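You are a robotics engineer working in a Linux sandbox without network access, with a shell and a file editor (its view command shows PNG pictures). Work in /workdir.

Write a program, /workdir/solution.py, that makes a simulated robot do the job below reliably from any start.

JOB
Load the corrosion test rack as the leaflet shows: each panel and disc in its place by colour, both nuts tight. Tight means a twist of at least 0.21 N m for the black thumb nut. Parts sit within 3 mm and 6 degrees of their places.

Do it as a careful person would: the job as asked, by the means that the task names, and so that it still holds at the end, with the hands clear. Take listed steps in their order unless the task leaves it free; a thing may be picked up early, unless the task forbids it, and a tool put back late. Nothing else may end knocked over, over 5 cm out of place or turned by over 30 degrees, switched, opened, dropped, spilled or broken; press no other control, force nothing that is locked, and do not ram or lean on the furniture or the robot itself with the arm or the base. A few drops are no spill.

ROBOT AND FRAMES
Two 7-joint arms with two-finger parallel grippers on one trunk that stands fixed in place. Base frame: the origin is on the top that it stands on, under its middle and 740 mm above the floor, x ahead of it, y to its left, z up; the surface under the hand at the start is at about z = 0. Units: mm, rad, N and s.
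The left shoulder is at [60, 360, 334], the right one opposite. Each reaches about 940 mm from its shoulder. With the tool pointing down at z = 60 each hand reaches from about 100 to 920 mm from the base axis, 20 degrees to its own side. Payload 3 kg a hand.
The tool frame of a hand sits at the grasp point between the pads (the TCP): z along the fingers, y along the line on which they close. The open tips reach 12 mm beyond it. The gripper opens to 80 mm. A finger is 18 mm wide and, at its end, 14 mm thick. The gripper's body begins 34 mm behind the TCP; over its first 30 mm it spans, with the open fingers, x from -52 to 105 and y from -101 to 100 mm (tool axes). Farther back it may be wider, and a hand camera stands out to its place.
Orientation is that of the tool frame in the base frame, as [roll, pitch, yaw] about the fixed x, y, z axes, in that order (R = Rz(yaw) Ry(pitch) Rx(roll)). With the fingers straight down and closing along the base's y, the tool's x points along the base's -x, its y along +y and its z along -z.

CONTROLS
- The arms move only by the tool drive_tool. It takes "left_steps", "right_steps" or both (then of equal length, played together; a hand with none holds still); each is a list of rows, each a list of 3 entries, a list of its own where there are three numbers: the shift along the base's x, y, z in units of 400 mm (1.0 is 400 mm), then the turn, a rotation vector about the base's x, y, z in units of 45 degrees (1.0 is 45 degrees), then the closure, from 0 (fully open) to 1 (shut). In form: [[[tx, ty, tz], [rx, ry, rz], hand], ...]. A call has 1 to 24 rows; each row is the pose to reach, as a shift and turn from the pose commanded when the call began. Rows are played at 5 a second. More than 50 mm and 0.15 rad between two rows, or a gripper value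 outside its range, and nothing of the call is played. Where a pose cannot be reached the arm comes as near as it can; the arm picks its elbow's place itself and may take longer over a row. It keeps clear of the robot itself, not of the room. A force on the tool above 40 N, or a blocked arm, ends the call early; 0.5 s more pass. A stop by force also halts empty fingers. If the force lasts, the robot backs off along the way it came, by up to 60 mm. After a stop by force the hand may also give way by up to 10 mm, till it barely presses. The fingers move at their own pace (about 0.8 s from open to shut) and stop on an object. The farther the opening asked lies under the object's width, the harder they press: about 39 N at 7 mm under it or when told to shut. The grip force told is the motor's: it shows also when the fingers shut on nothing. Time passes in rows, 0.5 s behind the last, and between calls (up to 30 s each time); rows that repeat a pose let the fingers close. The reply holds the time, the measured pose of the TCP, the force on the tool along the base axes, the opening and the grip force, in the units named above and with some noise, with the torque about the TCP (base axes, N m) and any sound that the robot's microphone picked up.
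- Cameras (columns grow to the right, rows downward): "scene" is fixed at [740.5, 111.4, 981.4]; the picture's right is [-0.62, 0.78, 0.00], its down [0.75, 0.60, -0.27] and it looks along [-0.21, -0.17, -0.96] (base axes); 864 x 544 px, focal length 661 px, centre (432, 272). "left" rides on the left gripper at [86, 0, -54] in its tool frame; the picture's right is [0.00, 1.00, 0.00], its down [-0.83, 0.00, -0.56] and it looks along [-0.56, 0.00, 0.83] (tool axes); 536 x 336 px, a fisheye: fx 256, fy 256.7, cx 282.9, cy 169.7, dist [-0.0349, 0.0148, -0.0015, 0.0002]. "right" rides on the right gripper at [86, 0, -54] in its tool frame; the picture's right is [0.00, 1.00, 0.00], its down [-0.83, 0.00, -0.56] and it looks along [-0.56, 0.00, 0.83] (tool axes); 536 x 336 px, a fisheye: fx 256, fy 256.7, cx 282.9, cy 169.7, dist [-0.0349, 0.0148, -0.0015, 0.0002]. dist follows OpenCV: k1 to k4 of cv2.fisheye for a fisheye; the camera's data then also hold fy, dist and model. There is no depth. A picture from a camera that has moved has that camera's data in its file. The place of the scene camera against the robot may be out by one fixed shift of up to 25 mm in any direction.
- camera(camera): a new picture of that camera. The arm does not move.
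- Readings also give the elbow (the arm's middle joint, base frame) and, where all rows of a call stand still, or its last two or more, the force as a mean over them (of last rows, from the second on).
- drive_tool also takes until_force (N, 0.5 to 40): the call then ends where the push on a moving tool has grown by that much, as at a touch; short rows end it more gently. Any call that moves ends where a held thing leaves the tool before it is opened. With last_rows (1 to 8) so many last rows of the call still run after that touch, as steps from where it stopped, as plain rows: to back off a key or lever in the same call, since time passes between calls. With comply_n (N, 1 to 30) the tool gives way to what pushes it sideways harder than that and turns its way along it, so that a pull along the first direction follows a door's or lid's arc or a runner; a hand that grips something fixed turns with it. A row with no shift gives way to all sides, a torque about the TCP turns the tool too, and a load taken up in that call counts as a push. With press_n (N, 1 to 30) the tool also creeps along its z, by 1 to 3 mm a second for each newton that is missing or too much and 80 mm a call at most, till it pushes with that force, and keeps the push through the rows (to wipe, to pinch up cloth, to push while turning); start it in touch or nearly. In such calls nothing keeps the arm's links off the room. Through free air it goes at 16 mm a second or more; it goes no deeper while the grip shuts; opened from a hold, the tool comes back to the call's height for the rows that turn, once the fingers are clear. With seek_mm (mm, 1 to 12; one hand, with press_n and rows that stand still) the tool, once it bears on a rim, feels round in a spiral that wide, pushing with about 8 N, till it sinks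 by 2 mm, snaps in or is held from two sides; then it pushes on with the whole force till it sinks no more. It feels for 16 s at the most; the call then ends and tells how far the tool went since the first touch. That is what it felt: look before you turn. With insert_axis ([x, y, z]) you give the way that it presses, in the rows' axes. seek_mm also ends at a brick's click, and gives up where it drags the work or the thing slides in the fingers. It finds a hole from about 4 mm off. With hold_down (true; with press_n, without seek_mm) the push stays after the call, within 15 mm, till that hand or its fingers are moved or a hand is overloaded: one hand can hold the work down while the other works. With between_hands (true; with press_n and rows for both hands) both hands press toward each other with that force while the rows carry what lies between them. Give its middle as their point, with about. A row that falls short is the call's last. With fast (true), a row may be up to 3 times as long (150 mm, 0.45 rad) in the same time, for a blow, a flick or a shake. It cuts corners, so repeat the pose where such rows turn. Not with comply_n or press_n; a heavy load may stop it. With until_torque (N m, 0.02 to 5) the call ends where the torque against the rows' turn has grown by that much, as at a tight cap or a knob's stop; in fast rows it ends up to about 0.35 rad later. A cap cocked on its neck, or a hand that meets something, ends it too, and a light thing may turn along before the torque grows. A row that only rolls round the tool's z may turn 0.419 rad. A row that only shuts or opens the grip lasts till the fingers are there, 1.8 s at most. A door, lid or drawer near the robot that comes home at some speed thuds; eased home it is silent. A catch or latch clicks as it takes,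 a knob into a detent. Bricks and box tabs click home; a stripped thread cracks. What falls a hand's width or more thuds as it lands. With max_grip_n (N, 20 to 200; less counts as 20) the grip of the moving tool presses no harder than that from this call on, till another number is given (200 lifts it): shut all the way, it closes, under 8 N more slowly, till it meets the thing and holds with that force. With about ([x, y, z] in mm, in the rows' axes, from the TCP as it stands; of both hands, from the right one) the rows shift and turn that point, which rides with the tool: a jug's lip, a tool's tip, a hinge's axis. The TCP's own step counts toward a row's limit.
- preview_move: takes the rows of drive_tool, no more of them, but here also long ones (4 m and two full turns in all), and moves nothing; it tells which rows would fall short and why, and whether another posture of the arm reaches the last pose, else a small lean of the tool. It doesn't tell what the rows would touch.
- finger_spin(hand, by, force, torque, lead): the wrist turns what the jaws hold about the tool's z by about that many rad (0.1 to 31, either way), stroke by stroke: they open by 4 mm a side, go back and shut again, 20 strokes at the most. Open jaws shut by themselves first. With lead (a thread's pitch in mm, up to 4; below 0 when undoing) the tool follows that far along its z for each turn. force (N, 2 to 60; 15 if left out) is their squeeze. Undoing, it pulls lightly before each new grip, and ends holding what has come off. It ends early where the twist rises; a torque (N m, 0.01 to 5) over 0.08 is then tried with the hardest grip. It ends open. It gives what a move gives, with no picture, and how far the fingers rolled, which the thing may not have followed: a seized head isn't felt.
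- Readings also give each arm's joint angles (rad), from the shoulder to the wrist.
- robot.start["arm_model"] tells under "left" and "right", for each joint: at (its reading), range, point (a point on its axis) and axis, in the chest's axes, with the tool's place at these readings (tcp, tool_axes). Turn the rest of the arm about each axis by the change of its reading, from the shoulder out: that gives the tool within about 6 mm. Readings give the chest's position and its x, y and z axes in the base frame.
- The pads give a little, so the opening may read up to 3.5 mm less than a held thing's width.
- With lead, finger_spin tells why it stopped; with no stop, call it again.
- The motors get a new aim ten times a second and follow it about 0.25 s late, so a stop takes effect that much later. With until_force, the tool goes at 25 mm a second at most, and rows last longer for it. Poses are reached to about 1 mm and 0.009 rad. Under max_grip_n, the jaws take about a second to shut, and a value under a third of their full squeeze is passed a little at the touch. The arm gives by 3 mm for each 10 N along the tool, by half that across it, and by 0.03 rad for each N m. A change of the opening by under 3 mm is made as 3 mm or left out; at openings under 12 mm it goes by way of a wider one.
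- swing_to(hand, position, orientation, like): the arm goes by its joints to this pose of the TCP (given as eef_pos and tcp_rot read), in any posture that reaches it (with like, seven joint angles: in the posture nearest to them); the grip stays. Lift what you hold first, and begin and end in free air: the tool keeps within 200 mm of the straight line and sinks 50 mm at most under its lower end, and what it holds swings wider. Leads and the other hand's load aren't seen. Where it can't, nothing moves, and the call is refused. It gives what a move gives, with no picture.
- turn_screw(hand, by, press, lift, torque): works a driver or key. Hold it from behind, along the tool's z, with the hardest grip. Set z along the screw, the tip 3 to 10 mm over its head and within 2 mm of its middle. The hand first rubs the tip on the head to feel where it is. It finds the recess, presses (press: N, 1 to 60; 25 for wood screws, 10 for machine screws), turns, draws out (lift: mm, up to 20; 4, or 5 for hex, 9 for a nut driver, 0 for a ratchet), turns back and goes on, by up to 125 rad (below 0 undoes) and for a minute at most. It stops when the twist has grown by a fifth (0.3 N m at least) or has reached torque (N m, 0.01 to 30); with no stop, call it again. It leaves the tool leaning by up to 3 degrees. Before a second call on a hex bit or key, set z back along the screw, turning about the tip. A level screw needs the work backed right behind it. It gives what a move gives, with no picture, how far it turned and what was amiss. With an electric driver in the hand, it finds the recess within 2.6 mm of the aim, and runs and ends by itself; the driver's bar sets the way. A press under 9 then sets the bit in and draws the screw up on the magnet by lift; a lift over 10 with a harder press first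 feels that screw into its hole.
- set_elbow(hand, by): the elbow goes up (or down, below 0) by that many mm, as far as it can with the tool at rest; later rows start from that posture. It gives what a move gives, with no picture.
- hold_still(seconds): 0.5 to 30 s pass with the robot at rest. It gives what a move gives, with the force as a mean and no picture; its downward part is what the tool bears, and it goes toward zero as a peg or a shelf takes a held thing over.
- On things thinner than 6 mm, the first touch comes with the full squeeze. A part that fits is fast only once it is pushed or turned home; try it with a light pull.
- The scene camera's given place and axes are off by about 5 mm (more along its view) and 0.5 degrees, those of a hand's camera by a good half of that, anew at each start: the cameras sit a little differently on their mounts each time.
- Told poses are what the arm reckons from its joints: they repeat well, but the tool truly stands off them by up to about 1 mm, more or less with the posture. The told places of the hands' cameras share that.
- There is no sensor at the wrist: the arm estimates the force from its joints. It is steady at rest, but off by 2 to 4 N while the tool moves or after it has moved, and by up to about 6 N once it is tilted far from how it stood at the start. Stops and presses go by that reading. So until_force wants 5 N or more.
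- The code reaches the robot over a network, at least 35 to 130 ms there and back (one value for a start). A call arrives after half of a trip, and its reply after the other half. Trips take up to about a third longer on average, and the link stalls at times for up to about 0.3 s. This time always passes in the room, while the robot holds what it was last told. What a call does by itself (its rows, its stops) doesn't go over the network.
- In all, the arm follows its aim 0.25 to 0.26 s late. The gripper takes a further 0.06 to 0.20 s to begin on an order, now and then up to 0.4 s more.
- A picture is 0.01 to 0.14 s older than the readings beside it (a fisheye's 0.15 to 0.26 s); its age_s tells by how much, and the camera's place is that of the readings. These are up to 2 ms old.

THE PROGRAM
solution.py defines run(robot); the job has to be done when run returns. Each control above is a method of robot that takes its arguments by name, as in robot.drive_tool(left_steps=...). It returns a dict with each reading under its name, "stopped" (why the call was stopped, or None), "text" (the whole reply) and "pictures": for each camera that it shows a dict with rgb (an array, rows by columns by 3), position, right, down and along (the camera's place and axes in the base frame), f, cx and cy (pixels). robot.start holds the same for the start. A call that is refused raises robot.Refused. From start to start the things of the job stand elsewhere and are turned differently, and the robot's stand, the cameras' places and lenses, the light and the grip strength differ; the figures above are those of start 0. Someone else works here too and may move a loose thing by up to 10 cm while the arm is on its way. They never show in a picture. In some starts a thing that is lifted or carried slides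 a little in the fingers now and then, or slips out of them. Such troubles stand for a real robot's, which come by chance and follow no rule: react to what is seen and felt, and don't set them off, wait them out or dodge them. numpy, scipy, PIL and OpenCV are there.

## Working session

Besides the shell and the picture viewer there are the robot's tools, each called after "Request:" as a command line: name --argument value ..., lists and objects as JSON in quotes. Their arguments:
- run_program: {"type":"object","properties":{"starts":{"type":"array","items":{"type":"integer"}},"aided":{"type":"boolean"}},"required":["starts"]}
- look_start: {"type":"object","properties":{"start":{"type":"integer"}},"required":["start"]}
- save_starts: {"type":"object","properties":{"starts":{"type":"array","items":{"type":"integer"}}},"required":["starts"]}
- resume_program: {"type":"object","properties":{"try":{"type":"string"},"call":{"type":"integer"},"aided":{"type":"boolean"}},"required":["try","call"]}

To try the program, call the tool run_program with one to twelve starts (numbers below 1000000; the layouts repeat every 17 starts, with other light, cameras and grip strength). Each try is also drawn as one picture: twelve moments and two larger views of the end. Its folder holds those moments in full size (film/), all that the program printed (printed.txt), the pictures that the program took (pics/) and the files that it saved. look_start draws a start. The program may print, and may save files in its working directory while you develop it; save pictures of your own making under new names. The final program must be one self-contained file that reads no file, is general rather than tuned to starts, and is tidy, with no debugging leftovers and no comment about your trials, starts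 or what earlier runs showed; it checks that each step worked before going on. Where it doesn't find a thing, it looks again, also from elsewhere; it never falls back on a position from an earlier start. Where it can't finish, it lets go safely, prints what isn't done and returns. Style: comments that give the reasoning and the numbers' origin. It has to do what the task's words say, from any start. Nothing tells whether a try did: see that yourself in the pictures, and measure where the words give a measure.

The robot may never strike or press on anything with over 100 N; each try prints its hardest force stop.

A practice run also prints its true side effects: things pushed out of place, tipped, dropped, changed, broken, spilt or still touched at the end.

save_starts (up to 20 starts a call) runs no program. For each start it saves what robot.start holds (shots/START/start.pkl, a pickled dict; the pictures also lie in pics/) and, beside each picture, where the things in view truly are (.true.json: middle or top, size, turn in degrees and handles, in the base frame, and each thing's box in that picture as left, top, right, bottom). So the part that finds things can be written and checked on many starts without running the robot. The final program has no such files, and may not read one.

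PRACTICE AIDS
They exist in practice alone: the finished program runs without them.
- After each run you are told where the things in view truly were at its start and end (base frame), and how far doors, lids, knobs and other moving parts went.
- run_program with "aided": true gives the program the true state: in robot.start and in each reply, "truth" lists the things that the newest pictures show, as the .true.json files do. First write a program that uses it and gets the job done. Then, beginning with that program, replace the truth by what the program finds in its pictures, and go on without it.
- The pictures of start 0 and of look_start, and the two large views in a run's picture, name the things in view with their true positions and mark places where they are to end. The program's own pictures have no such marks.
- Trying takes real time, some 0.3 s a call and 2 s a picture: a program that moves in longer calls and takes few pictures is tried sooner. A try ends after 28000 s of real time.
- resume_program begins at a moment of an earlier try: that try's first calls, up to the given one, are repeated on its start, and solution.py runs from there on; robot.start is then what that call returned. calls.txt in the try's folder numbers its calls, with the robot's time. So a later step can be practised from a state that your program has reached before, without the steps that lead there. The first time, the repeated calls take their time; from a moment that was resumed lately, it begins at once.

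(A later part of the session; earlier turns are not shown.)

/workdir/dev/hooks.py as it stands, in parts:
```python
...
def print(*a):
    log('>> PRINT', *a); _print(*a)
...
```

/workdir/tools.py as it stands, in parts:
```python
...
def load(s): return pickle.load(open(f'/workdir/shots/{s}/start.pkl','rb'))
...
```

```bash
cd /workdir && sed -n 483,512p runs/023_start93/log.txt | sed 's/ q\[[^]]*\]//' | cut -c1-200; echo; sed -n 474,500p runs/023_start98/log.txt | sed 's/ q\[[^]]*\]//' | cut -c1-200; for s in 87 88 90 92 93 97 98 101; do echo -n "$s: "; grep -o "gap2[0-9.]*/[0-9]*" runs/023_start$s/log.txt | cut -d/ -f2 | sort -n | tail -1; done
```

```text
#445 t828 drive l n3 press_n=8 seek_mm=4 insert_axis=[-0.0, -0.0, -1.0] p[483.5, -61.3, 123.4] F[-1.4, 0.1, 0.7] T0.35 gap26.9/21 stopped in row 3: it sank and bears again, or is held from two sides {
>> LOWER black nut on stud 1 True
#446 t829 drive l n1  p[483.5, -61.3, 123.3] F[-0.7, 0.8, 0.0] T0.36 gap34.6/0  
#447 t830 drive l n2  p[483.3, -61.5, 123.4] F[-0.9, 1.0, 0.1] T0.19 gap34.6/0  
#448 t891 finge l n0 by=31 lead=1.5 force=15 torque=0.33 p[484.0, -61.4, 119.6] F[-0.6, -0.1, -0.8] T0.09 gap41.6/0  {'fingers rolled': 17.977, 'strokes': 7}
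#449 t959 finge l n0 by=31 lead=1.5 force=15 torque=0.33 p[484.1, -60.4, 115.9] F[0.4, 0.3, -0.5] T0.0 gap41.6/0  {'fingers rolled': 18.85, 'strokes': 7}
#450 t981 finge l n0 by=31 lead=1.5 force=15 torque=0.33 p[483.7, -61.4, 115.9] F[-0.2, 0.6, -0.7] T0.2 gap41.6/0 the twist at the wrist rose to the torque asked for {'fingers rolled': 0.733, 'strokes
#451 t982 drive l n1  p[483.7, -61.4, 115.9] F[0.9, -1.1, -1.0] T0.19 gap26.9/22  
#452 t984 drive l n6  p[483.6, -61.3, 115.9] F[-1.2, -1.6, -0.9] T0.4 gap26.9/22  
#453 t985 drive l n1  p[483.6, -61.2, 115.8] F[-0.9, -1.0, -0.8] T0.09 gap38.8/0  
#454 t986 drive l n2  p[483.6, -61.3, 115.9] F[-0.9, -1.1, -0.5] T0.1 gap38.8/0  
#455 t987 drive l n3  p[483.4, -61.5, 115.8] F[0.8, 1.2, 0.4] T0.04 gap38.8/0  
>> twist 0.3
#456 t988 drive l n1  p[483.6, -61.4, 115.8] F[1.5, 1.8, 0.8] T0.05 gap27.3/21  
#457 t990 drive l n6  p[483.6, -61.2, 115.8] F[-0.7, 1.8, 2.1] T0.28 gap26.9/21  
#458 t991 drive l n1  p[483.6, -61.2, 115.7] F[0.3, 0.4, 0.3] T0.03 gap38.8/0  
#459 t992 drive l n2  p[483.6, -61.2, 115.8] F[0.5, 0.5, 0.3] T0.02 gap38.8/0  
#460 t993 drive l n3  p[484.4, -62.1, 115.7] F[-0.4, 1.6, 0.8] T-0.06 gap38.8/0  
>> twist 0.26
#461 t994 drive l n1  p[483.9, -62.2, 115.6] F[-2.5, 1.2, 1.2] T-0.2 gap27.3/21  
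#462 t996 drive l n6  p[483.7, -61.6, 115.4] F[-2.4, -0.7, 2.4] T0.25 gap26.9/21  
#463 t997 drive l n1  p[483.7, -61.5, 115.4] F[-0.6, -0.4, 0.3] T0.03 gap38.8/0  
#464 t998 drive l n2  p[483.7, -61.6, 115.4] F[-0.5, -0.5, 0.4] T0.02 gap38.8/0  
#465 t999 drive l n3  p[483.4, -61.5, 116.7] F[-0.1, 1.2, -0.2] T0.17 gap38.8/0  
>> twist 0.23
#466 t1000 drive l n1  p[483.5, -61.5, 116.6] F[0.9, 0.4, 0.2] T0.23 gap27.3/21  
#467 t1002 drive l n6  p[483.5, -61.2, 116.6] F[0.4, 0.9, -0.2] T0.42 gap26.9/21  
#468 t1002 drive l n1  p[483.4, -61.2, 116.5] F[-1.0, 1.3, 0.3] T0.07 gap38.8/0  
#469 t1003 drive l n2  p[483.4, -61.2, 116.5] F[-0.9, 1.4, -0.1] T0.06 gap38.8/0  
#470 t1004 drive l n3  p[484.5, -61.5, 116.5] F[-0.2, 1.2, 0.1] T0.06 gap38.8/0  

>> LOWER black nut on stud 1 True
#436 t786 drive l n1  p[499.5, -84.7, 123.5] F[0.9, -0.1, 0.2] T0.23 gap34.9/0  
#437 t788 drive l n2  p[499.6, -84.6, 123.5] F[1.1, 0.0, -0.2] T0.08 gap34.9/0  
#438 t850 finge l n0 by=31 lead=1.5 force=15 torque=0.33 p[499.2, -84.7, 119.8] F[-0.4, -0.5, 0.1] T0.01 gap41.8/0  {'fingers rolled': 17.977, 'strokes': 7}
#439 t910 finge l n0 by=31 lead=1.5 force=15 torque=0.33 p[499.1, -84.2, 117.1] F[-0.1, -0.8, -0.8] T0.06 gap41.8/0  {'fingers rolled': 15.708, 'strokes': 6}
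#440 t944 finge l n0 by=31 lead=1.5 force=15 torque=0.33 p[499.0, -85.0, 116.1] F[0.0, 0.4, -0.4] T-0.04 gap41.9/0 the twist at the wrist rose to the torque asked for {'fingers rolled': 4.102, 'stroke
#441 t946 drive l n1  p[499.0, -85.0, 116.1] F[1.3, -1.4, -0.4] T0.02 gap26.9/24  
#442 t948 drive l n6  p[499.0, -85.1, 116.2] F[-1.5, -0.1, 0.0] T0.29 gap27.4/24  
#443 t949 drive l n1  p[499.0, -85.1, 116.1] F[-0.8, 0.0, -0.2] T0.1 gap39.4/0  
#444 t950 drive l n2  p[499.0, -85.1, 116.1] F[-0.7, -0.1, 0.1] T0.1 gap39.4/0  
#445 t951 drive l n3  p[498.9, -85.3, 116.0] F[-0.4, 0.5, 0.1] T0.06 gap39.4/0  
>> twist 0.19
#446 t952 drive l n1  p[499.0, -85.3, 116.0] F[-1.2, 0.4, 0.1] T0.15 gap26.9/24  
#447 t954 drive l n6  p[499.1, -84.6, 116.0] F[-0.8, 2.1, 0.7] T0.23 gap27.4/24  
#448 t955 drive l n1  p[499.1, -84.6, 116.0] F[-0.2, 0.4, -0.2] T-0.01 gap39.4/0  
#449 t956 drive l n2  p[499.1, -84.6, 115.9] F[-0.2, 0.5, -0.2] T-0.01 gap39.4/0  
#450 t957 drive l n3  p[499.1, -84.7, 116.6] F[-0.9, 0.7, -0.1] T0.04 gap39.4/0  
>> twist 0.24
#451 t958 drive l n1  p[499.1, -84.7, 116.6] F[-1.4, 1.9, 1.3] T0.07 gap26.9/24  
#452 t960 drive l n6  p[499.0, -85.0, 116.6] F[-1.5, 2.1, 0.9] T0.18 gap27.4/24  
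#453 t961 drive l n1  p[499.0, -85.0, 116.6] F[-0.1, 0.3, -0.8] T-0.05 gap39.4/0  
#454 t962 drive l n2  p[499.0, -85.0, 116.6] F[0.0, 0.3, -0.8] T-0.05 gap39.4/0  
#455 t963 drive l n3  p[499.1, -85.1, 115.8] F[-0.3, 0.1, 0.4] T0.07 gap39.4/0  
>> twist 0.23
#456 t964 drive l n1  p[499.0, -85.1, 115.8] F[-1.8, 1.6, 2.6] T-0.11 gap26.7/23  
#457 t966 drive l n6  p[499.0, -85.0, 115.9] F[-1.3, 0.6, -0.2] T0.22 gap27.2/24  
#458 t967 drive l n1  p[499.0, -85.0, 115.9] F[-0.7, 0.6, -0.3] T0.06 gap39.2/0  
87: 28
88: 38
90: 34
92: 0
93: 22
97: 33
98: 25
101: 0
```

```bash
cd /workdir && for d in runs/02[023]_start* runs/015_start* runs/011*; do echo -n "$d: "; grep -o "gap[0-9.]*/[0-9]*" $d/log.txt 2>/dev/null | sed 's/gap//' | awk -F/ '$2>5{k=int($1/6); if($2>m[k])m[k]=$2} END{for(k=0;k<12;k++) if(m[k]) printf "%d-%d:%d ", 6*k, 6*k+6, m[k]; print ""}'; done
```

```text
runs/020_start0: 0-6:40 12-18:39 18-24:40 24-30:40 42-48:40 48-54:19 54-60:20 
runs/020_start52: 0-6:39 
runs/022_start52: 0-6:40 18-24:40 24-30:39 42-48:40 54-60:20 
runs/022_start67: 0-6:35 12-18:34 
runs/022_start70: 0-6:25 
runs/022_start73: 0-6:32 
runs/022_start75: 0-6:32 
runs/022_start81: 0-6:27 18-24:26 24-30:26 42-48:27 
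runs/023_start101: 0-6:44 12-18:44 18-24:45 42-48:44 
runs/023_start87: 0-6:29 18-24:29 24-30:28 42-48:28 54-60:17 
runs/023_start88: 0-6:38 12-18:37 18-24:38 24-30:38 30-36:18 42-48:38 54-60:18 
runs/023_start90: 0-6:35 18-24:34 24-30:34 42-48:34 54-60:20 
runs/023_start92: 0-6:44 18-24:44 42-48:44 
runs/023_start93: 0-6:22 18-24:22 24-30:22 42-48:21 
runs/023_start97: 0-6:32 18-24:33 24-30:33 42-48:33 54-60:20 
runs/023_start98: 0-6:25 18-24:25 24-30:25 42-48:24 
runs/015_start0: 0-6:40 12-18:39 18-24:40 24-30:40 42-48:39 54-60:19 
runs/015_start52: 0-6:40 
runs/015_start64: 0-6:40 
runs/015_start65: 
runs/015_start66: 
runs/015_start67: 0-6:35 
runs/011_start61: 0-6:43 12-18:42 18-24:43 24-30:42 42-48:42 54-60:20 
```

```bash
cd /workdir && python3 - <<'E'
import pickle,glob
for f in sorted(glob.glob('runs/020_start0/p*.pkl')):
    p=pickle.load(open(f,'rb'))
    T=[t for t in (p['truth'] or []) if 'nut' in t['name']]
    if T: print(f[-8:],len(p['truth']),[{k:v for k,v in t.items() if k not in('box',)} for t in T][:2])
E
grep -n "finge r\|finge l\|>> twist" runs/020_start0/log.txt | cut -c1-120; cat exp/e30.py
```

```text
p060.pkl 16 [{'name': 'black thumb nut', 'centre': [652.0, -11.0, 17.0], 'size': [28.0, 28.0, 17.0], 'yaw': 161.0, 'tilt': 0, 'foot_top_z': [8.0, 25.0]}]
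p067.pkl 16 [{'name': 'black thumb nut', 'centre': [652.0, -11.0, 17.0], 'size': [28.0, 28.0, 17.0], 'yaw': 161.0, 'tilt': 0, 'foot_top_z': [8.0, 25.0]}, {'name': 'black thumb nut', 'centre': [593.0, 151.0, 17.0], 'size': [28.0, 28.0, 17.0], 'yaw': -79.0, 'tilt': 0, 'foot_top_z': [8.0, 25.0]}]
548:#509 t968 finge l n0 by=31 lead=1.5 force=15 torque=0.33 p[492.6, -89.0, 120.3] F[-0.7, -0.5, 0.9] T-0.04 e[380, 371
549:#510 t1031 finge l n0 by=31 lead=1.5 force=15 torque=0.33 p[492.5, -88.6, 117.3] F[0.7, -0.3, -0.6] T0.11 e[379, 369
550:#511 t1077 finge l n0 by=31 lead=1.5 force=15 torque=0.33 p[492.1, -89.1, 116.9] F[-0.4, 0.2, -0.4] T0.03 e[380, 370
556:>> twist 0.28
562:>> twist 0.44
568:>> twist 0.5
595:#550 t1197 finge r n0 by=31 lead=1.5 force=15 torque=0.33 p[495.0, -6.5, 119.8] F[0.3, 0.7, -3.1] T-0.03 e[158, -181
596:#551 t1260 finge r n0 by=31 lead=1.5 force=15 torque=0.33 p[495.1, -6.4, 116.8] F[-0.7, 2.5, -4.9] T-0.02 e[159, -17
597:#552 t1293 finge r n0 by=31 lead=1.5 force=15 torque=0.33 p[495.3, -6.8, 116.3] F[0.5, 2.3, -4.4] T0.01 e[192, -217,
603:>> twist 0.43
609:>> twist 0.45
def experiment(robot):
    job = restore(robot, '020_start52', 348)
    R, L = job.arms
    log('start', R.reply['right_joint angles'], R.zero)
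    job.parked.add(L)
    seat = job.todo[0]
    job.insert(R, seat)
    job.let_go(R, (job.bench.rack.pose @ seat.part.pose)[:3, 2])
    R.move(raised(R.aim, 200)); log(R.reply['text'])
    r = robot.swing_to(hand='right', position=R.pose[:3,3].tolist(), orientation=[np.pi, 0, np.pi], like=[0.5,0,0,2.3,0,0.8,0.3]); R.note(r); R.aim = R.pose; log(r['text'])
    r = robot.swing_to(hand='left', position=[450,560,330], orientation=[np.pi, 0, np.pi], like=[0,0,0,2.3,0,0.8,0.3]); L.note(r); L.aim = L.pose
    R.move(tool((400, 0, 250), 0))
    for place in ((264, 357, 86), (240, 380, 86), (210,350,86)):
      for yaw in range(0, 360, 45):
        goal = tool(place, yaw); path = R.course(R.aim, raised(goal, 45), 160, BULK)
        log('R', place, yaw, round(R.room(goal), 2), R.reaches(path + [goal]))
    R.move(tool((400, -300, 330), 0))
    L.move(tool((420, 357, 200), 0))
    for lean in (0, 15, 30):
      for yaw in range(0, 360, 45):
        goal = shift(264, 357, 86) @ turn(Y, lean) @ turn(Z, yaw) @ DOWN; path = L.course(L.aim, raised(goal, 45), 160, BULK)
        log('L', lean, yaw, round(L.room(goal), 2), L.reaches(path + [goal]))
    # what a fall short does to the commanded pose
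    R.move(tool((700, -360, 330), 0)); R.move(tool((950, -360, 330), 0)); log(R.reply['text']); R.drive([R.aim]*3); log(R.reply['text']); R.move(shift(-100)@R.aim)
```

```bash
cd /workdir && grep -n ">>" runs/023_start101/log.txt | grep -i "nut" | cut -c1-220 | head -20; grep -n -B3 "recognise raised" runs/023_start101/log.txt | grep camera | head -3; cat show.py mix.py | head -70
```

```text
70:>> find black nut 13s 0.80 [476, 140, 17] t0; 0.57 [615, 57, 8] t0; 0.44 [390, 37, 39] t90; 0.37 [660, -268, 21] t90; 0.31 [643, -289, 22] t90; 0.30 [594, -238, 21] t90
77:>> find black nut 1s 0.76 [475, 139, 16] t0
78:>> inspect black nut [475.6 139.6 16.8] z[0.00 0.00 1.00] h-0.0 -> black nut [474.5 138.6 16.2] z[0.00 -0.00 1.00] h2.4
84:>> find black nut 1s 0.56 [614, 56, 8] t0
85:>> inspect black nut [615.0 56.9 8.3] z[0.00 0.00 1.00] h-0.1 -> black nut [613.5 55.7 8.2] z[0.00 0.00 1.00] h-1.5
543:>> recognise raised the black nut was no longer where it had been
544:>> pick raised the black nut was no longer where it had been
545:>> PRINT Trying again: the black nut was no longer where it had been.
550:>> find black nut 5s 0.54 [614, 56, 8] t0
555:>> find black nut 1s 0.55 [613, 56, 8] t0
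556:>> inspect black nut [613.6 56.4 7.9] z[-0.00 -0.00 1.00] h0.0 -> black nut [613.4 55.9 8.1] z[0.00 0.00 1.00] h-0.1
559:>> recognise raised the black nut was no longer where it had been
560:>> pick raised the black nut was no longer where it had been
561:>> PRINT Trying again: the black nut was no longer where it had been.
566:>> find black nut 5s 0.54 [613, 57, 8] t0
571:>> find black nut 1s 0.54 [614, 56, 8] t0
572:>> inspect black nut [613.5 56.7 7.9] z[-0.00 0.00 1.00] h0.0 -> black nut [613.9 55.9 8.1] z[-0.00 0.00 1.00] h0.2
575:>> recognise raised the black nut was no longer where it had been
576:>> pick raised the black nut was no longer where it had been
577:>> PRINT Trying again: the black nut was no longer where it had been.
542-#502 camera left
558-#517 camera left
574-#532 camera left
# show.py RUN N... [-o] : montage of hand pictures (call numbers; negative = from the end); -o overlays the believed state
from tools import *
import sys,glob
g=src(); globals().update(g)
KINDS={k.name:k for k in (PANEL,DISC,SPACER,NUT,TUBE,FUNNEL,CUP)}
def state(run,n):
    p=pic(f'runs/{run}/p{n:03d}.pkl'); s=pk(f'runs/{run}/s{n:03d}.pkl'); v=View(p,s['mount']); v.tool=s['tool']
    b=Bench(make_mat().at(s['mat']),[np.array((60,360,334)),np.array((60,-360,334))]); b.rack=b.rack.at(s['rack'])
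    v.hand=[PALM.at(s['tool']),make_fingers(s['gap']).at(s['tool'])]
    b.loose=[Part(KINDS[k],c,T,h) for k,c,T,h in s['loose']]; b.fitted=[Part(KINDS[k],c,T) for k,c,T in s['fitted']]; b.holders=[h for q in b.loose for h in q.holders()]; v.cast=s.get('cast',0.0)
    v.held=s['held'] and Part(KINDS[s['held'][0]],s['held'][1],s['tool']@s['held'][2]); v.bench=b; v.n=n
    return v
def numbers(run): return sorted(int(f.split('/p')[-1][:-4]) for f in glob.glob(f'runs/{run}/p*.pkl'))
if __name__=='__main__':
    run=sys.argv[1]; a=[x for x in sys.argv[2:] if x[0]!='-' or x[1].isdigit()]; N=numbers(run); ims=[]
    sc=1.5 if '-b' in sys.argv else 1
    for x in map(int,a):
        v=state(run,N[x] if x<0 else min(N,key=lambda n:abs(n-x)))
        im=overlay(v,[v.bench.rack,*v.bench.parts()]+([v.held] if v.held else []),sc=2) if '-o' in sys.argv else np.ascontiguousarray(v.rgb[::-1,::-1])
        im=cv2.resize(im,(int(536*sc),int(336*sc)),interpolation=cv2.INTER_AREA); cv2.putText(im,str(v.n),(5,18),0,0.6,(255,255,0),2); ims.append(im)
    montage(ims,'m.png',2 if sc>1 or len(ims)==4 else min(3,len(ims)),1)
# mix.py run:N ... [-o] [-b]: montage across runs
import sys; from show import *
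ims=[]; sc=1.5 if '-b' in sys.argv else 1
for a in sys.argv[1:]:
    if a[0]=='-': continue
    r,n=a.split(':'); run=[d.split('/')[-1] for d in glob.glob('runs/'+r.replace('_','_start'))][0]; N=numbers(run); v=state(run,min(N,key=lambda k:abs(k-int(n))))
    im=overlay(v,[v.bench.rack,*v.bench.parts()]+([v.held] if v.held else []),sc=2) if '-o' in sys.argv else np.ascontiguousarray(v.rgb[::-1,::-1])
    im=cv2.resize(im,(int(536*sc),int(336*sc)),interpolation=cv2.INTER_AREA); cv2.putText(im,f'{r}:{v.n}',(5,18),0,0.6,(255,255,0),2); ims.append(im)
montage(ims,'m.png',2 if sc>1 or len(ims)==4 else min(3,len(ims)),1)
```

```bash
cd /workdir && cat src/c_view.py src/d_fit.py src/e_find.py
```

```text
# ---------------------------------------------------------------- pictures

# The angle of each colour's chroma (see View.tint), how far that strays, and the least length that counts.
# The wood lies at 51 degrees and a length of 0.33, the metals and the funnel at 0.75 and more.
HUES = {"red": (2, 20, 0.2), "copper": (38, 16, 0.52), "orange": (52, 26, 0.55), "brass": (73, 14, 0.48),
        "green": (145, 35, 0.2), "blue": (-125, 35, 0.2)}


class View:
    """One picture with its camera. The told camera place is corrected by mount, its colours by cast."""

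    def __init__(self, picture, mount=None, cast=0.0):
        u, _, vt = np.linalg.svd(np.array([picture[k] for k in ("right", "down", "along")], float).T)
        self.told = shift(*picture["position"])
        self.told[:3, :3] = u @ vt
        self.pose = self.told if mount is None else self.told @ mount
        self.focal = np.array([picture["f"], picture.get("fy", picture["f"])], float)
        self.centre = np.array([picture["cx"], picture["cy"]], float)
        self.dist = picture["dist"] if picture.get("model") == "fisheye" else None
        self.cast = cast
        self.hand = []      # what shows of the hand that carries the camera
        self.bench = None
        self.rgb = np.asarray(picture["rgb"])
        self.smooth = cv2.GaussianBlur(self.rgb.astype(np.float32), (0, 0), 0.7)
        self.cache = {}

    @property
    def eye(self):
        return self.pose[:3, 3]

    def project(self, P):
        q = (np.asarray(P, float) - self.eye) @ self.pose[:3, :3]
        if self.dist is None:
            return q[..., :2] / np.maximum(q[..., 2:], 1.0) * self.focal + self.centre
        r = np.hypot(q[..., 0], q[..., 1]) + 1e-9
        theta = np.minimum(np.arctan2(r, q[..., 2]), 1.5)
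        bent = theta * np.polyval([*self.dist[::-1], 1], theta ** 2)
        return q[..., :2] * (bent / r)[..., None] * self.focal + self.centre

    def inside(self, uv, border=5):
        """Whether the pixels lie in the picture; a fisheye's goes black beyond about 1.05 rad."""
        size = np.array(self.rgb.shape[1::-1])
        ok = ((uv > border) & (uv < size - 1 - border)).all(-1)
        if self.dist is not None:
            ok &= np.linalg.norm((uv - self.centre) / self.focal, axis=-1) < 1.02
        return ok

    def pixel_size(self, point):
        return np.linalg.norm(point - self.eye) / self.focal[0]

    def sees(self, P, own=(), others=()):
        """Which points are in the picture, hidden neither by their own thing nor by others or the hand.

        These count as 1 mm larger: beside their outlines an edge can't be told from them.
        """
        ok = self.inside(self.project(P))
        Q = P[ok][:, None]
        length = np.linalg.norm(self.eye - Q, axis=2, keepdims=True)
        back = (self.eye - Q) / length
        # Things lie within 180 mm of the point, the fingers 50 to 140 mm from the camera.
        near = np.minimum(np.r_[0.7, 1.5, np.arange(2.5, 180, 2.5)][:, None], length - 25)
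        far = np.maximum(length - np.arange(50, 140, 2.5)[:, None], 0.7)
        free = (distance(own, Q + back * near, 0.5) > -0.15).all(1)
        for things, steps in ((others, near), (self.hand, far)):
            free &= (distance(things, Q + back * steps, 1.5) > np.where(steps[..., 0] < 6, -1, 1)).all(1)
        ok[ok] = free
        return ok

    def outline(self, thing, others=(), spacing=3.0):
        """Visible edge points of a thing, spacing pixels apart, and their normals in the picture."""
        P, D = thing.edges(self.eye, spacing * self.pixel_size(thing.place))
        along = self.project(P + 0.1 * D) - self.project(P)
        # An edge that points at the eye has no direction in the picture.
        ok = np.linalg.norm(along, axis=1) > 0.025 / self.pixel_size(thing.place)
        ok[ok] = self.sees(P[ok], [thing], others)
        return P[ok], unit(along[ok])[:, ::-1] * [1, -1]

    def silhouette(self, part, others=()):
        """Visible points that show within a part's outline, such that show just beyond it, and its size in pixels."""
        rim, ray = part.rim(), unit(part.place - self.eye)
        uv = self.project(rim).astype(np.float32)
        hull = cv2.convexHull(uv, returnPoints=False)[:, 0]
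        corners = rim[np.r_[hull, hull[0]]]
        way = np.r_[0, np.cumsum(np.linalg.norm(np.cross(np.diff(corners, axis=0), ray), axis=1))]
        P = np.array([np.interp(np.arange(32) * way[-1] / 32, way, c) for c in corners.T]).T
        middle = P.mean(0)
        out = unit(np.cross(np.roll(P, 1, 0) - np.roll(P, -1, 0), ray))
        out *= np.sign((out * (P - middle)).sum()) * 2.5 * max(1.0, self.pixel_size(middle))
        P = np.vstack([middle + 0.55 * (P - middle), middle + 0.85 * (P - middle), P + out])
        seen = self.sees(P, others=others) if others else np.ones(96, bool)
        return P[:64][seen[:64]], P[64:][seen[64:]], np.sqrt(cv2.contourArea(uv[hull]))

    def hull(self, P):
        """1 within the convex hull of the points, whose sides are curved in a fisheye's picture."""
        mask = np.zeros(self.rgb.shape[:2], np.uint8)
        rays = (unit(P - self.eye) @ self.pose[:3, :3]).astype(np.float32)
        P, rays = P[rays[:, 2] > 0.2], rays[rays[:, 2] > 0.2]
        if len(P) > 2:
            corners = P[cv2.convexHull(rays[:, :2] / rays[:, 2:], returnPoints=False)[:, 0]]
            sides = np.linspace(corners, np.roll(corners, -1, 0), 30, axis=1).reshape(-1, 3)
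            cv2.fillPoly(mask, [self.project(sides).astype(np.int32)], 1)
        return mask

    def masks(self):
        """1 where the picture shows the scene and not the hand; 1 where it shows the table and not the room."""
        if "masks" not in self.cache:
            def without(mask, things):
                for thing in things:
                    for solid in thing.solids:
                        mask = mask > self.hull(apply(thing.pose @ solid.at, solid.skin(12)))
                return cv2.erode(mask.astype(np.uint8), np.ones((5, 5)))

            scene = without(self.inside(np.dstack(np.meshgrid(*map(np.arange, self.rgb.shape[1::-1])))), self.hand)
            table = without(self.hull(self.bench.table_top(20).reshape(-1, 3)), self.bench.walls)
            self.cache["masks"] = scene, scene & table
        return self.cache["masks"]

    def chroma(self):
        """For each pixel the log ratios of red to green and of green to blue, which shade leaves as they are."""
        logs = np.log(self.smooth + 8)
        return logs[..., :2] - logs[..., 1:]

    def tint(self, colour):
        """Two values of 0 to 1 for each pixel: how much it has that colour, and whether it can tell at all.

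        Chroma counts from the mat's, which takes out the camera's cast. Its mean, the warmth, is
        0.22 for the wood, 0.1 for the spacers and 0.05 for what else is white, grey or black.
        """
        if colour not in self.cache:
            def above(value, limit, blur):
                return np.clip((value - limit) / blur + 0.5, 0, 1)

            rg, gb = np.moveaxis(self.chroma() - self.cast, -1, 0)
            scene, table = self.masks()
            if colour in HUES:
                hue, spread, least = HUES[colour]
                off = np.abs((np.degrees(np.arctan2(gb, rg)) - hue + 180) % 360 - 180)
                tint = above(spread, off, 8) * above(np.hypot(rg, gb), least, 0.1)
            else:
                green = np.ascontiguousarray(self.rgb[..., 1])
                light = np.log((self.smooth[..., 1] + 8) / (cv2.medianBlur(green, 121) + 8.0))
                warmth = cv2.GaussianBlur((rg + gb) / 2, (0, 0), 0.8)
                plain = above(0.16, np.abs(warmth), 0.04) * above(0.14, np.abs(rg - gb), 0.06)
                pale, dark = above(warmth, 0.028, 0.02) * above(light, -0.5, 0.2), above(-0.38, light, 0.15)
                # Where the mat borders on something warm, blurred pixels pass through white.
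                near = np.ones((7, 7))
                pale *= np.maximum(above(cv2.erode(warmth, near), 0.028, 0.02), above(0.17, cv2.dilate(warmth, near), 0.03))
                # Where they mirror a lamp, black plastic turns grey and steel even pale.
                sheen = pale * table * (above(-0.2, light, 0.1) if colour == "black" else 1)
                tint = plain * (pale if colour == "white" else np.maximum(dark, sheen))
            # The floor, the leaflet and the robot are white, too.
            telling = table if colour == "white" else scene
            self.cache[colour] = np.dstack([tint * telling, telling]).astype(np.float32)
        return self.cache[colour]

    def tensor(self, blur):
        """Colour gradients as a structure tensor (xx, xy, yy), relative to the local brightness."""
        if blur not in self.cache:
            image = cv2.GaussianBlur(np.sqrt(self.rgb.astype(np.float32) + 8) * 24, (0, 0), blur)
            gx, gy = (cv2.Sobel(image, -1, *d, ksize=3, scale=blur / 8) for d in ((1, 0), (0, 1)))
            self.cache[blur] = np.dstack([(gx * gx).sum(2), (gx * gy).sum(2), (gy * gy).sum(2)])
        return self.cache[blur]

    def support(self, P, normals, blur=1.0):
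        """0 to 1 for each point: how clearly the picture has an edge of that direction there."""
        xx, xy, yy = np.moveaxis(sample(self.tensor(blur), self.project(P)), -1, 0)
        nx, ny = normals[..., 0], normals[..., 1]
        across = np.maximum(xx * nx * nx + 2 * xy * nx * ny + yy * ny * ny, 0)
        clear = np.maximum(np.sqrt(across) - np.sqrt(np.maximum(xx + yy - across, 0)), 0)
        return clear / (clear + 5.0)

    def offsets(self, P, normals, reach):
        """How far along each normal the picture's edge lies, in pixels, and how strong it is."""
        s = np.arange(-reach - 1.0, reach + 1.01, 0.25)
        line = self.project(P)[:, None] + s[:, None] * normals[:, None]
        beside = (normals[:, ::-1] * [1, -1])[:, None]
        profile = sum(sample(self.smooth, line + k * beside, cv2.INTER_CUBIC) for k in (-1, 0, 1)) / 3
        slope, s = np.linalg.norm(profile[:, 4:] - profile[:, :-4], axis=2), s[2:-2]
        a, b, c = slope[:, :-2], slope[:, 1:-1], slope[:, 2:]
        # Of several peaks the strong and near one is meant.
        merit = np.where((b >= a) & (b > c), b, 0) * np.exp(-0.5 * (s[1:-1] / reach) ** 2)
        pick = np.arange(len(P)), merit.argmax(1)
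        a, b, c = a[pick], b[pick], c[pick]
        fine = np.clip(0.125 * (a - c) / np.minimum(a - 2 * b + c, -1e-6), -0.25, 0.25)
        return s[1:-1][pick[1]] + fine, np.where(merit[pick] > 0, b, 0)

    def evidence(self, P, normals, origin, reach):
        """Normal equations (H, g) for the twist about origin that puts the points on their edges."""
        if len(P) < 6:
            return np.zeros((6, 6)), np.zeros(6)
        miss, strength = self.offsets(P, normals, reach)
        uv = self.project(P)
        pull = np.stack([((self.project(P + 0.05 * e) - uv) * normals).sum(1) / 0.05 for e in (X, Y, Z)], 1)
        J = np.hstack([pull, np.cross(P - origin, pull)])
        # Camera grain makes slopes of about 4 grey levels. Neighbours share their errors,
        # so a point counts as good to 1 px only; those far off the rest count less (Cauchy).
        weight = strength ** 2 / (strength ** 2 + 12.0 ** 2) / (1 + (miss / (0.35 * reach)) ** 2)
        return (J.T * weight) @ J, J.T @ (weight * miss)


def sample(image, uv, how=cv2.INTER_LINEAR):
    flat = uv.reshape(-1, 2).astype(np.float32)
    rows = np.pad(flat, ((0, 512 - len(flat) % 512), (0, 0))).reshape(-1, 512, 2)
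    values = cv2.remap(image, rows, None, how)
    return values.reshape(-1, *image.shape[2:])[:len(flat)].reshape(uv.shape[:-1] + image.shape[2:])


# ---------------------------------------------------------------- fitting shapes to pictures

def prior(frame, shifts, degrees):
    """The information matrix of a pose known to these tolerances along and about frame's axes."""
    R = np.kron(np.eye(2), frame[:3, :3])
    return R @ np.diag(1 / np.r_[shifts, np.radians(degrees)] ** 2) @ R.T


def fit(thing, views, known, others=(), reaches=(3, 3, 2, 2, 1.5, 1.5), around=None):
    """The thing moved onto its edges in the views, held to the pose around by known."""
    around = thing.pose if around is None else around
    for n, reach in enumerate(reaches):
        if n % 3 == 0:
            outlines = [view.outline(thing, others) for view in views]
            outlines = [(apply(inv(thing.pose), P), normals) for P, normals in outlines]
        H, g = known.copy(), known @ twist_to(thing.pose, around)
        for view, (P, normals) in zip(views, outlines):
            dH, dg = view.evidence(apply(thing.pose, P), normals, thing.place, reach)
            H, g = H + dH, g + dg
        thing = thing.at(nudge(thing.pose, np.linalg.solve(H, g)))
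    return thing


def slide(thing, views, shifts, others=(), slack=0.0):
    """The thing at that of the shifts where the views support its edges best, and that support.

    Edges count that lie about slack (mm) off.
    """
    total, count = np.zeros(len(shifts)), 0
    for view in views:
        blur = min((1.0, 1.6, 2.5, 4.0), key=lambda b: abs(b - slack / view.pixel_size(thing.place)))
        P, normals = view.outline(thing, others, spacing=3.0 * blur)
        keep = slice(None, None, 1 + len(P) // 250)
        P, normals = P[keep], normals[keep]
        if len(P):
            total += view.support(P + shifts[:, None], normals, blur).sum(1)
            count += len(P)
    best = total.argmax()
    return thing.at(shift(*shifts[best]) @ thing.pose), total[best] / (count + 8)


def cover(part, views, shifts, others=()):
    """The part at that of the shifts where it covers its colour best, and how well.

    That is the share of its silhouette that has the colour, less the share of what lies just round it.
    """
    sums = np.zeros((2, len(shifts), 2))
    for view in views:
        *zones, size = view.silhouette(part, others)
        for total, P in zip(sums, zones):
            total += size * sample(view.tint(part.colour), view.project(P + shifts[:, None])).sum(1)
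    # The constants stand for a third of a small silhouette, so that a mere glimpse proves nothing.
    within, beyond = sums[..., 0] / (sums[..., 1] + [[300], [150]])
    best = (within - beyond).argmax()
    return part.at(shift(*shifts[best]) @ part.pose), within[best] - beyond[best]


def grid(reach, step, heights=(0,)):
    side = np.arange(-np.floor(reach / step), np.floor(reach / step) + 1) * step
    return np.array(list(itertools.product(side, side, heights)), float)


def agreement(thing, views, others=()):
    return slide(thing, views, np.zeros((1, 3)), others)[1]


def calibrate(rack, views, others=()):
    """The camera's true seat on the hand (as a correction to the told one), and the rack.

    The views show the rack from different sides, so an error of the seat moves it differently
    in each. The task gives that error as about 3 mm and 0.3 degrees; twice that is allowed.
    """
    mount = np.eye(4)
    level = prior(np.eye(4), (50, 50, 1.0), (0.1, 0.1, 20))
    seat = prior(np.eye(4), (6, 6, 6), (0.6, 0.6, 0.6))
    # Each told pose is off by some tenths of a millimetre of its own, which caps a view's weight.
    wobble = inv(prior(np.eye(4), (0.3, 0.3, 0.3), (0.06, 0.06, 0.06)))
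    flat = levelled(rack.pose)
    for n in range(2):
        seen = []
        for view in views:
            view.pose = view.told @ mount
            near = slide(rack, [view], grid(9, 1.5, (-4, 0, 4)), others)[0] if n == 0 else rack
            near = fit(near, [view], prior(np.eye(4), (5, 5, 5), (1, 1, 2)), others)
            P, normals = view.outline(near, others)
            seen.append((near.pose, view.evidence(P, normals, near.place, 1.5)[0]))
        H, g = np.zeros((12, 12)), np.zeros(12)
        H[:6, :6], g[:6] = level, level @ twist_to(rack.pose, flat)
        H[6:, 6:], g[6:] = seat, seat @ twist_to(mount, np.eye(4))
        for view, (pose, weight) in zip(views, seen):
            weight = inv(inv(weight + 1e-6 * np.eye(6)) + wobble)
            # A camera truly moved by a twist shows the rack moved by the opposite one.
            effect = [twist_to(rack.pose, view.pose @ nudge(np.eye(4), -1e-4 * e) @ inv(view.pose) @ rack.pose) / 1e-4
                      for e in np.eye(6)]
            J = np.hstack([np.eye(6), np.array(effect).T])
            H, g = H + J.T @ weight @ J, g + J.T @ weight @ twist_to(rack.pose, pose)
        step = np.linalg.solve(H, g)
        rack, mount = rack.at(nudge(rack.pose, step[:6])), mount @ nudge(np.eye(4), step[6:])
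    for view in views:
        view.pose = view.told @ mount
    return mount, rack


# ---------------------------------------------------------------- finding things

CELL = 4.0
# A part that is there has a likeness of about 0.5 to 0.8, an empty place one below 0.25.
SURE, SEEN, LIKELY = 0.55, 0.35, 0.2
# The rack's edges have a support of 0.45 to 0.7, less once it is loaded; a rack that has moved one of 0.2.
RACK_SURE, RACK_SEEN = 0.38, 0.3
score = itemgetter(1)


class Bench:
    """What is known to stand on the table."""

    def __init__(self, mat, shoulders):
        self.mat, self.table, self.fences = mat, make_table(), make_fences()
        self.walls = [make_leaflet(), make_robot(shoulders)]
        self.lay_out(mat.pose)
        self.rack = make_rack().at(mat.pose)
        self.holders = []
        self.loose = []     # parts still to be fitted
        self.fitted = []    # parts on the rack, in its frame

    def lay_out(self, pose):
        """Put the mat at this pose, and with it all that is reckoned from the mat."""
        self.mat.pose = self.table.pose = self.fences.pose = self.walls[0].pose = pose

    def add(self, part):
        """List a loose part, and what it stands in; that may have been listed before."""
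        self.loose.insert(0, part)
        for holder in part.holders():
            self.holders = [old for old in self.holders if np.linalg.norm(old.place - holder.place) > 15] + [holder]

    def parts(self):
        return self.loose + [part.at(self.rack.pose @ part.pose) for part in self.fitted]

    def things(self, but=None):
        fixed = [self.table, self.mat, self.rack, *self.walls]
        return fixed + self.holders + [part for part in self.parts() if part is not but]

    def top(self):
        """The height of the tallest thing that the hands pass over."""
        return max([STUD_TOP] + [part.rim()[:, 2].max() for part in self.parts()])

    def floor(self, P):
        """The height of the top under each point: the table, the mat or the rack's plate."""
        def over(thing, size):
            return (np.abs(apply(inv(thing.pose), P)[..., :2]) < size / 2).all(-1)

        return np.where(over(self.rack, PLATE_SIZE), PLATE_TOP, np.where(over(self.mat, MAT_SIZE), MAT_TOP, 0.0))

    def table_top(self, cell, low=TABLE_LOW, high=TABLE_HIGH):
        """A grid of points on the table between two corners, which are given in the mat's frame."""
        u, v = np.meshgrid(*(np.arange(a, b + 1, cell) for a, b in zip(low, high)))
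        return apply(self.mat.pose, np.dstack([u, v, 0 * u]))

    def ground(self, middle=None, radius=2000.0):
        """A grid of points on the tops, and which of them lie in the open within radius of middle."""
        middle = self.within(self.mat.place if middle is None else middle, 0)
        local = apply(inv(self.mat.pose), middle)[:2]
        P = self.table_top(CELL, *np.clip([local - radius - 60, local + radius + 60], TABLE_LOW, TABLE_HIGH))
        P[..., 2] = self.floor(P)
        return P, (np.linalg.norm((P - middle)[..., :2], axis=-1) < radius) & (distance(self.walls, P + 8 * Z) > 4)

    def within(self, place, margin, low=TABLE_LOW, high=TABLE_HIGH):
        """The nearest place of that height which lies margin inside two corners, given in the mat's frame."""
        local = apply(inv(self.mat.pose), place)
        local[:2] = np.clip(local[:2], np.add(low, margin), np.subtract(high, margin))
        return apply(self.mat.pose, local)

    def cast(self, views):
        """The chroma of the mat, most of which lies bare, in these views of one camera."""
        P = apply(self.mat.pose, list(itertools.product(range(-130, 131, 12), range(-325, 326, 12), [MAT_TOP + 1])))
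        return np.median(np.vstack([sample(view.chroma(), view.project(P[view.sees(P, others=[self.rack])]))
                                    for view in views]), axis=0)


def find_mat(views):
    """The mat, to about 20 mm: the rectangle round which the pictures turn from its blue to the wood's brown."""
    cell = 5.0
    xs, ys = np.arange(-200, 1200, cell), np.arange(-900, 900, cell)
    ground = np.stack([*np.meshgrid(xs, ys), np.full((len(ys), len(xs)), MAT_TOP)], -1)
    warming = np.zeros((2, len(ys), len(xs)), np.float32)
    for view in views:
        uv = view.project(ground)
        red, _, blue = np.moveaxis(np.log(sample(view.smooth, uv) + 8), -1, 0)
        warmth = cv2.GaussianBlur(red - blue, (0, 0), 1.5)
        slope = np.array([cv2.Sobel(warmth, -1, *d, scale=1 / 8) for d in ((1, 0), (0, 1))])
        slope *= cv2.erode(view.inside(uv).astype(np.uint8), np.ones((7, 7)))
        warming += slope / (np.hypot(*slope) + 0.05)
    rim, _ = make_mat().edges(Z, cell)
    outward = np.sign(rim) * (np.abs(rim) > np.r_[MAT_SIZE / 2 - 0.01, np.inf])
    found = []
    for yaw in range(-90, 90, 2):
        cells = np.round(apply(turn(Z, yaw), rim)[:, 1::-1] / cell).astype(int) + 80
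        kernels = np.zeros((2, 161, 161), np.float32)
        kernels[:, cells[:, 0], cells[:, 1]] = apply(turn(Z, yaw), outward)[:, :2].T
        score = sum(cv2.filter2D(w, -1, k, borderType=cv2.BORDER_CONSTANT) for w, k in zip(warming, kernels))
        row, column = np.unravel_index(score.argmax(), score.shape)
        found.append((score.max(), xs[column], ys[row], yaw))
    _, x, y, yaw = max(found)
    return make_mat().at(shift(x, y) @ turn(Z, yaw))


def find_flat(thing, views, reach, degrees, others=()):
    """The mat or the rack within reach (mm) and degrees of where it was thought, and how well the views bear it out."""
    tries = [slide(thing.at(thing.pose @ turn(Z, yaw)), views, grid(reach, 3), others, slack=2.5)
             for yaw in np.arange(-degrees, degrees + 1, 1.5)]
    thing = fit(max(tries, key=score)[0], views, prior(np.eye(4), (5, 5, 0.7), (0.15, 0.15, 2)), others)
    return thing.at(levelled(thing.pose)), agreement(thing, views, others)


def best_views(views, place, count=5):
    """The views that show a place most closely."""
    showing = [view for view in views if view.sees(place[None])[0]]
    return sorted(showing, key=lambda view: view.pixel_size(place))[:count]


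def likeness(part, views, others):
    """0 to 1: how well the views bear out the part's edges and its colour, whose cover is 0.5 to 0.95 if it is there."""
    return agreement(part, views, others) * np.clip(cover(part, views, np.zeros((1, 3)), others)[1] / 0.4 - 0.25, 0, 1)


def rests(kind, colour):
    """The part in each way that it may stand or lie, over the origin of a top at height 0."""
    if kind.holder:
        yield Part(kind, colour, shift(z=-apply(kind.holder.at, kind.holder.low)[2]), held_up=True)
    for tilt in kind.tilts:
        part = Part(kind, colour, turn(Y, tilt))
        yield part.at(raised(part.pose, -part.rim()[:, 2].min()))


def patches(part, views, ground, searched, limit):
    """The places in ground (a grid of points) over which the views show most of the part's colour."""
    rim = part.rim()
    tops = ground + np.percentile(rim[:, 2], 65) * Z
    side = 2 * int(np.linalg.norm(rim[:, :2], axis=1).max() / CELL) + 1
    shows, total = np.zeros((2, *searched.shape), np.float32)
    for view in views:
        tint, clear = np.moveaxis(sample(view.tint(part.colour), view.project(tops)), -1, 0)
        area = cv2.boxFilter(tint, -1, (side, side), normalize=False)
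        weight = cv2.blur(clear, (side, side)) * (400 / np.linalg.norm(tops - view.eye, axis=-1)) ** 3
        # By their roots, so that what all views show counts for more than what only one does.
        shows += weight * np.sqrt(np.maximum(area, 0))
        total += weight
    # Smoothed, so that of the places which take in a whole patch its middle comes first.
    area = cv2.GaussianBlur((CELL * shows / (total + 0.1)) ** 2, (0, 0), max(1, side / 6)) * searched
    least = 0.1 * cv2.contourArea(cv2.convexHull(rim[:, :2].astype(np.float32)))
    for _ in range(limit):
        if area.max() < least:
            break
        place = ground[np.unravel_index(area.argmax(), area.shape)]
        area[np.linalg.norm((ground - place)[..., :2], axis=-1) < 1.3 * part.kind.reach] = 0
        yield place


def settle(part, views, others, loose=False):
    """The part fitted to its edges, and its likeness. Unless loose it keeps to its rest's height and tilt."""
    known = prior(np.eye(4), (6, 6, 6), (12, 12, 12)) if loose else prior(np.eye(4), (6, 6, 0.5), (0.7, 0.7, 12))
    others = others + part.holders()
    part = fit(part, views, known, others, reaches=(5, 4, 3, 3, 2, 2, 2, 1.5, 1.5))
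    return part, likeness(part, views, others)


def lean(part, views, others):
    """The part as it may lean on something: turned and shifted in ever finer steps till it covers its colour best."""
    part = Part(part.kind, part.colour, part.pose)
    for degrees in (24, 24, 24, 16, 16, 8, 8, 8, 4, 4):
        shifts = grid(degrees / 2, degrees / 4, np.arange(-2, 3) * degrees / 4)
        part = max((cover(part.at(nudge(part.pose, np.r_[0, 0, 0, np.radians(degrees) * axis])), views, shifts, others)
                    for axis in (0 * Z, X, -X, Y, -Y, Z, -Z)), key=score)[0]
    return settle(part, views, others, loose=True)


def gaping(tube, views):
    """Above 0 if the views bear out that the tube's top is its open end, below 0 if they show the opposite.

    The bore's edge has a support of about 0.6 on an open end, and next to none on a closed one.
    """
    total = 0.0
    for view, side in itertools.product(views, (1, -1)):
        end = tube.pose @ shift(z=side * TUBE.half)
        if angle(view.eye - end[:3, 3], side * tube.axis) < 70:
            bore = Thing("bore", [Turned([(0, 0), (12, 0), (0, 0.1)])], end)
            total += side * (agreement(bore, [view]) - 0.3)
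    return total


def roughly(rest, place, views):
    """The part in this rest near a place, to about a millimetre, and how well it covers its colour there.

    Silhouettes lead to it from afar; among those that do nearly as well as the best, edges decide.
    """
    reach = rest.kind.reach
    tries = [cover(rest.at(shift(*place) @ turn(Z, yaw) @ rest.pose), views, grid(reach, reach / 6)) for yaw in rest.headings()]
    best = max(map(score, tries))
    if best < 0.15:
        return None, best
    return max((slide(part, views, grid(5, 1.25), slack=1.3) for part, share in tries if share > best - 0.15), key=score)[0], best


def find_parts(kind, colour, count, views, bench, *area):
    """The parts in an area (see Bench.ground) that aren't listed yet, each with its likeness, the best first.

    It is count of them that are expected. Only if fewer are sure, it tries such that lean on something.
    """
    ground, searched = bench.ground(*area)
    searched &= distance(bench.parts(), ground + 8 * Z) > 4
    things, likes, covers = bench.things(), {}, {}

    def consider(part, like):
        # It can't lie inside another thing. Lifted off what it rests on, it is at most off by a millimetre.
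        gaps = distance([thing for thing in things if thing.name != "holder" or not part.held_up], part.skin(3) + 1.5 * Z)
        if gaps.min() > -4 and (gaps < -0.8).mean() < 0.1 and apart([*bench.parts(), part])[-1] is part:
            likes[part] = like

    for rest in rests(kind, colour):
        if kind.reversible and rest.tilt > 1 and not area and len(ranked(likes, SURE)) >= count:
            break
        rough = {}
        for place in patches(rest, views, ground, searched & ((ground[..., 2] == MAT_TOP) | (not rest.held_up)), 4 * count + 16):
            near = best_views(views, place + rest.place)
            part, share = roughly(rest, place, near) if len(near) > 1 else (None, 0)
            if part:
                covers[part] = share
                rough[part] = likeness(part, near, things)
        for part in ranked(rough, 0.05)[:count + 4]:
            # Beside the edge of the mat or the plate it may stand on either top.
            for floor in [MAT_TOP] if rest.held_up else np.unique(bench.floor(part.place + grid(6, 6))):
                start = part.at(raised(part.pose, floor + rest.place[2] - part.place[2]))
                consider(*settle(start, best_views(views, part.place), things))
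    sure = ranked(likes, SURE)
    if len(sure) < count:
        for part in apart(sure + ranked(covers, 0.25))[len(sure):count + 1]:
            part, like = lean(part, best_views(views, part.place), things)
            # A free pose fits any picture a little better than one at rest.
            consider(part, like - 0.08)
    return [(part, likes[part]) for part in ranked(likes, LIKELY)]


def ranked(scores, least):
    """The parts that score above least, the best first, one for each place."""
    return apart(sorted((part for part in scores if scores[part] > least), key=scores.get, reverse=True))


def apart(parts):
    """The parts without those that lie at the place of an earlier one."""
    kept = []
    for part in parts:
        if all(np.linalg.norm(part.place - other.place) > 1.8 * min(part.kind.solid.high[1], other.kind.solid.high[1])
               for other in kept if other.colour == part.colour):
            kept.append(part)
    return kept
```

```bash
cd /workdir && python3 mix.py 023_101:502 023_101:510 023_101:513 023_101:517 -o -b && cp v/m.png v/m1.png && python3 mix.py 023_101:502 023_101:510 023_101:513 023_101:517 -b; sed -n 536,556p runs/023_start101/log.txt | sed 's/ q\[[^]]*\]//' | cut -c1-200
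```

```text
#496 camera right
>> SEATED white spacer on stud 2 1 [-0.17  0.2   0.56] [ 0.62  0.98 -0.  ] 0.72 0.72 True
#497 t845 drive r n23  p[383.6, -496.2, 322.4] F[1.1, 0.3, -0.2] T0.03 gap26.8/0  
#498 t846 drive r n3  p[380.1, -519.9, 330.5] F[0.2, 0.6, 0.4] T0.25 gap26.8/0  
#500 t852 drive l n23  p[614.5, 55.7, 121.7] F[-0.4, 1.1, 0.1] T0.13 gap42.0/0  
#501 t853 drive l n3  p[614.4, 56.9, 64.2] F[0.1, 1.7, 0.2] T0.05 gap42.0/0  
#502 camera left
>> recognise raised the black nut was no longer where it had been
>> pick raised the black nut was no longer where it had been
>> PRINT Trying again: the black nut was no longer where it had been.
#504 t855 drive l n9  p[650.1, 102.7, 243.7] F[-0.6, 1.2, -1.0] T0.03 gap42.0/0  
#505 camera left
#507 t860 drive l n21  p[515.4, 67.0, 242.9] F[-0.1, 0.8, 0.8] T0.01 gap42.0/0  
#508 camera left
>> find black nut 5s 0.54 [614, 56, 8] t0
#510 t870 drive l n21  p[634.3, 82.0, 150.2] F[-1.0, 2.1, 0.5] T0.09 gap42.0/0  
#511 camera left
#513 t874 drive l n21  p[582.7, 67.0, 149.4] F[1.1, 1.3, 0.1] T0.01 gap42.0/0  
#514 camera left
>> find black nut 1s 0.55 [613, 56, 8] t0
>> inspect black nut [613.6 56.4 7.9] z[-0.00 -0.00 1.00] h0.0 -> black nut [613.4 55.9 8.1] z[0.00 0.00 1.00] h-0.1
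```

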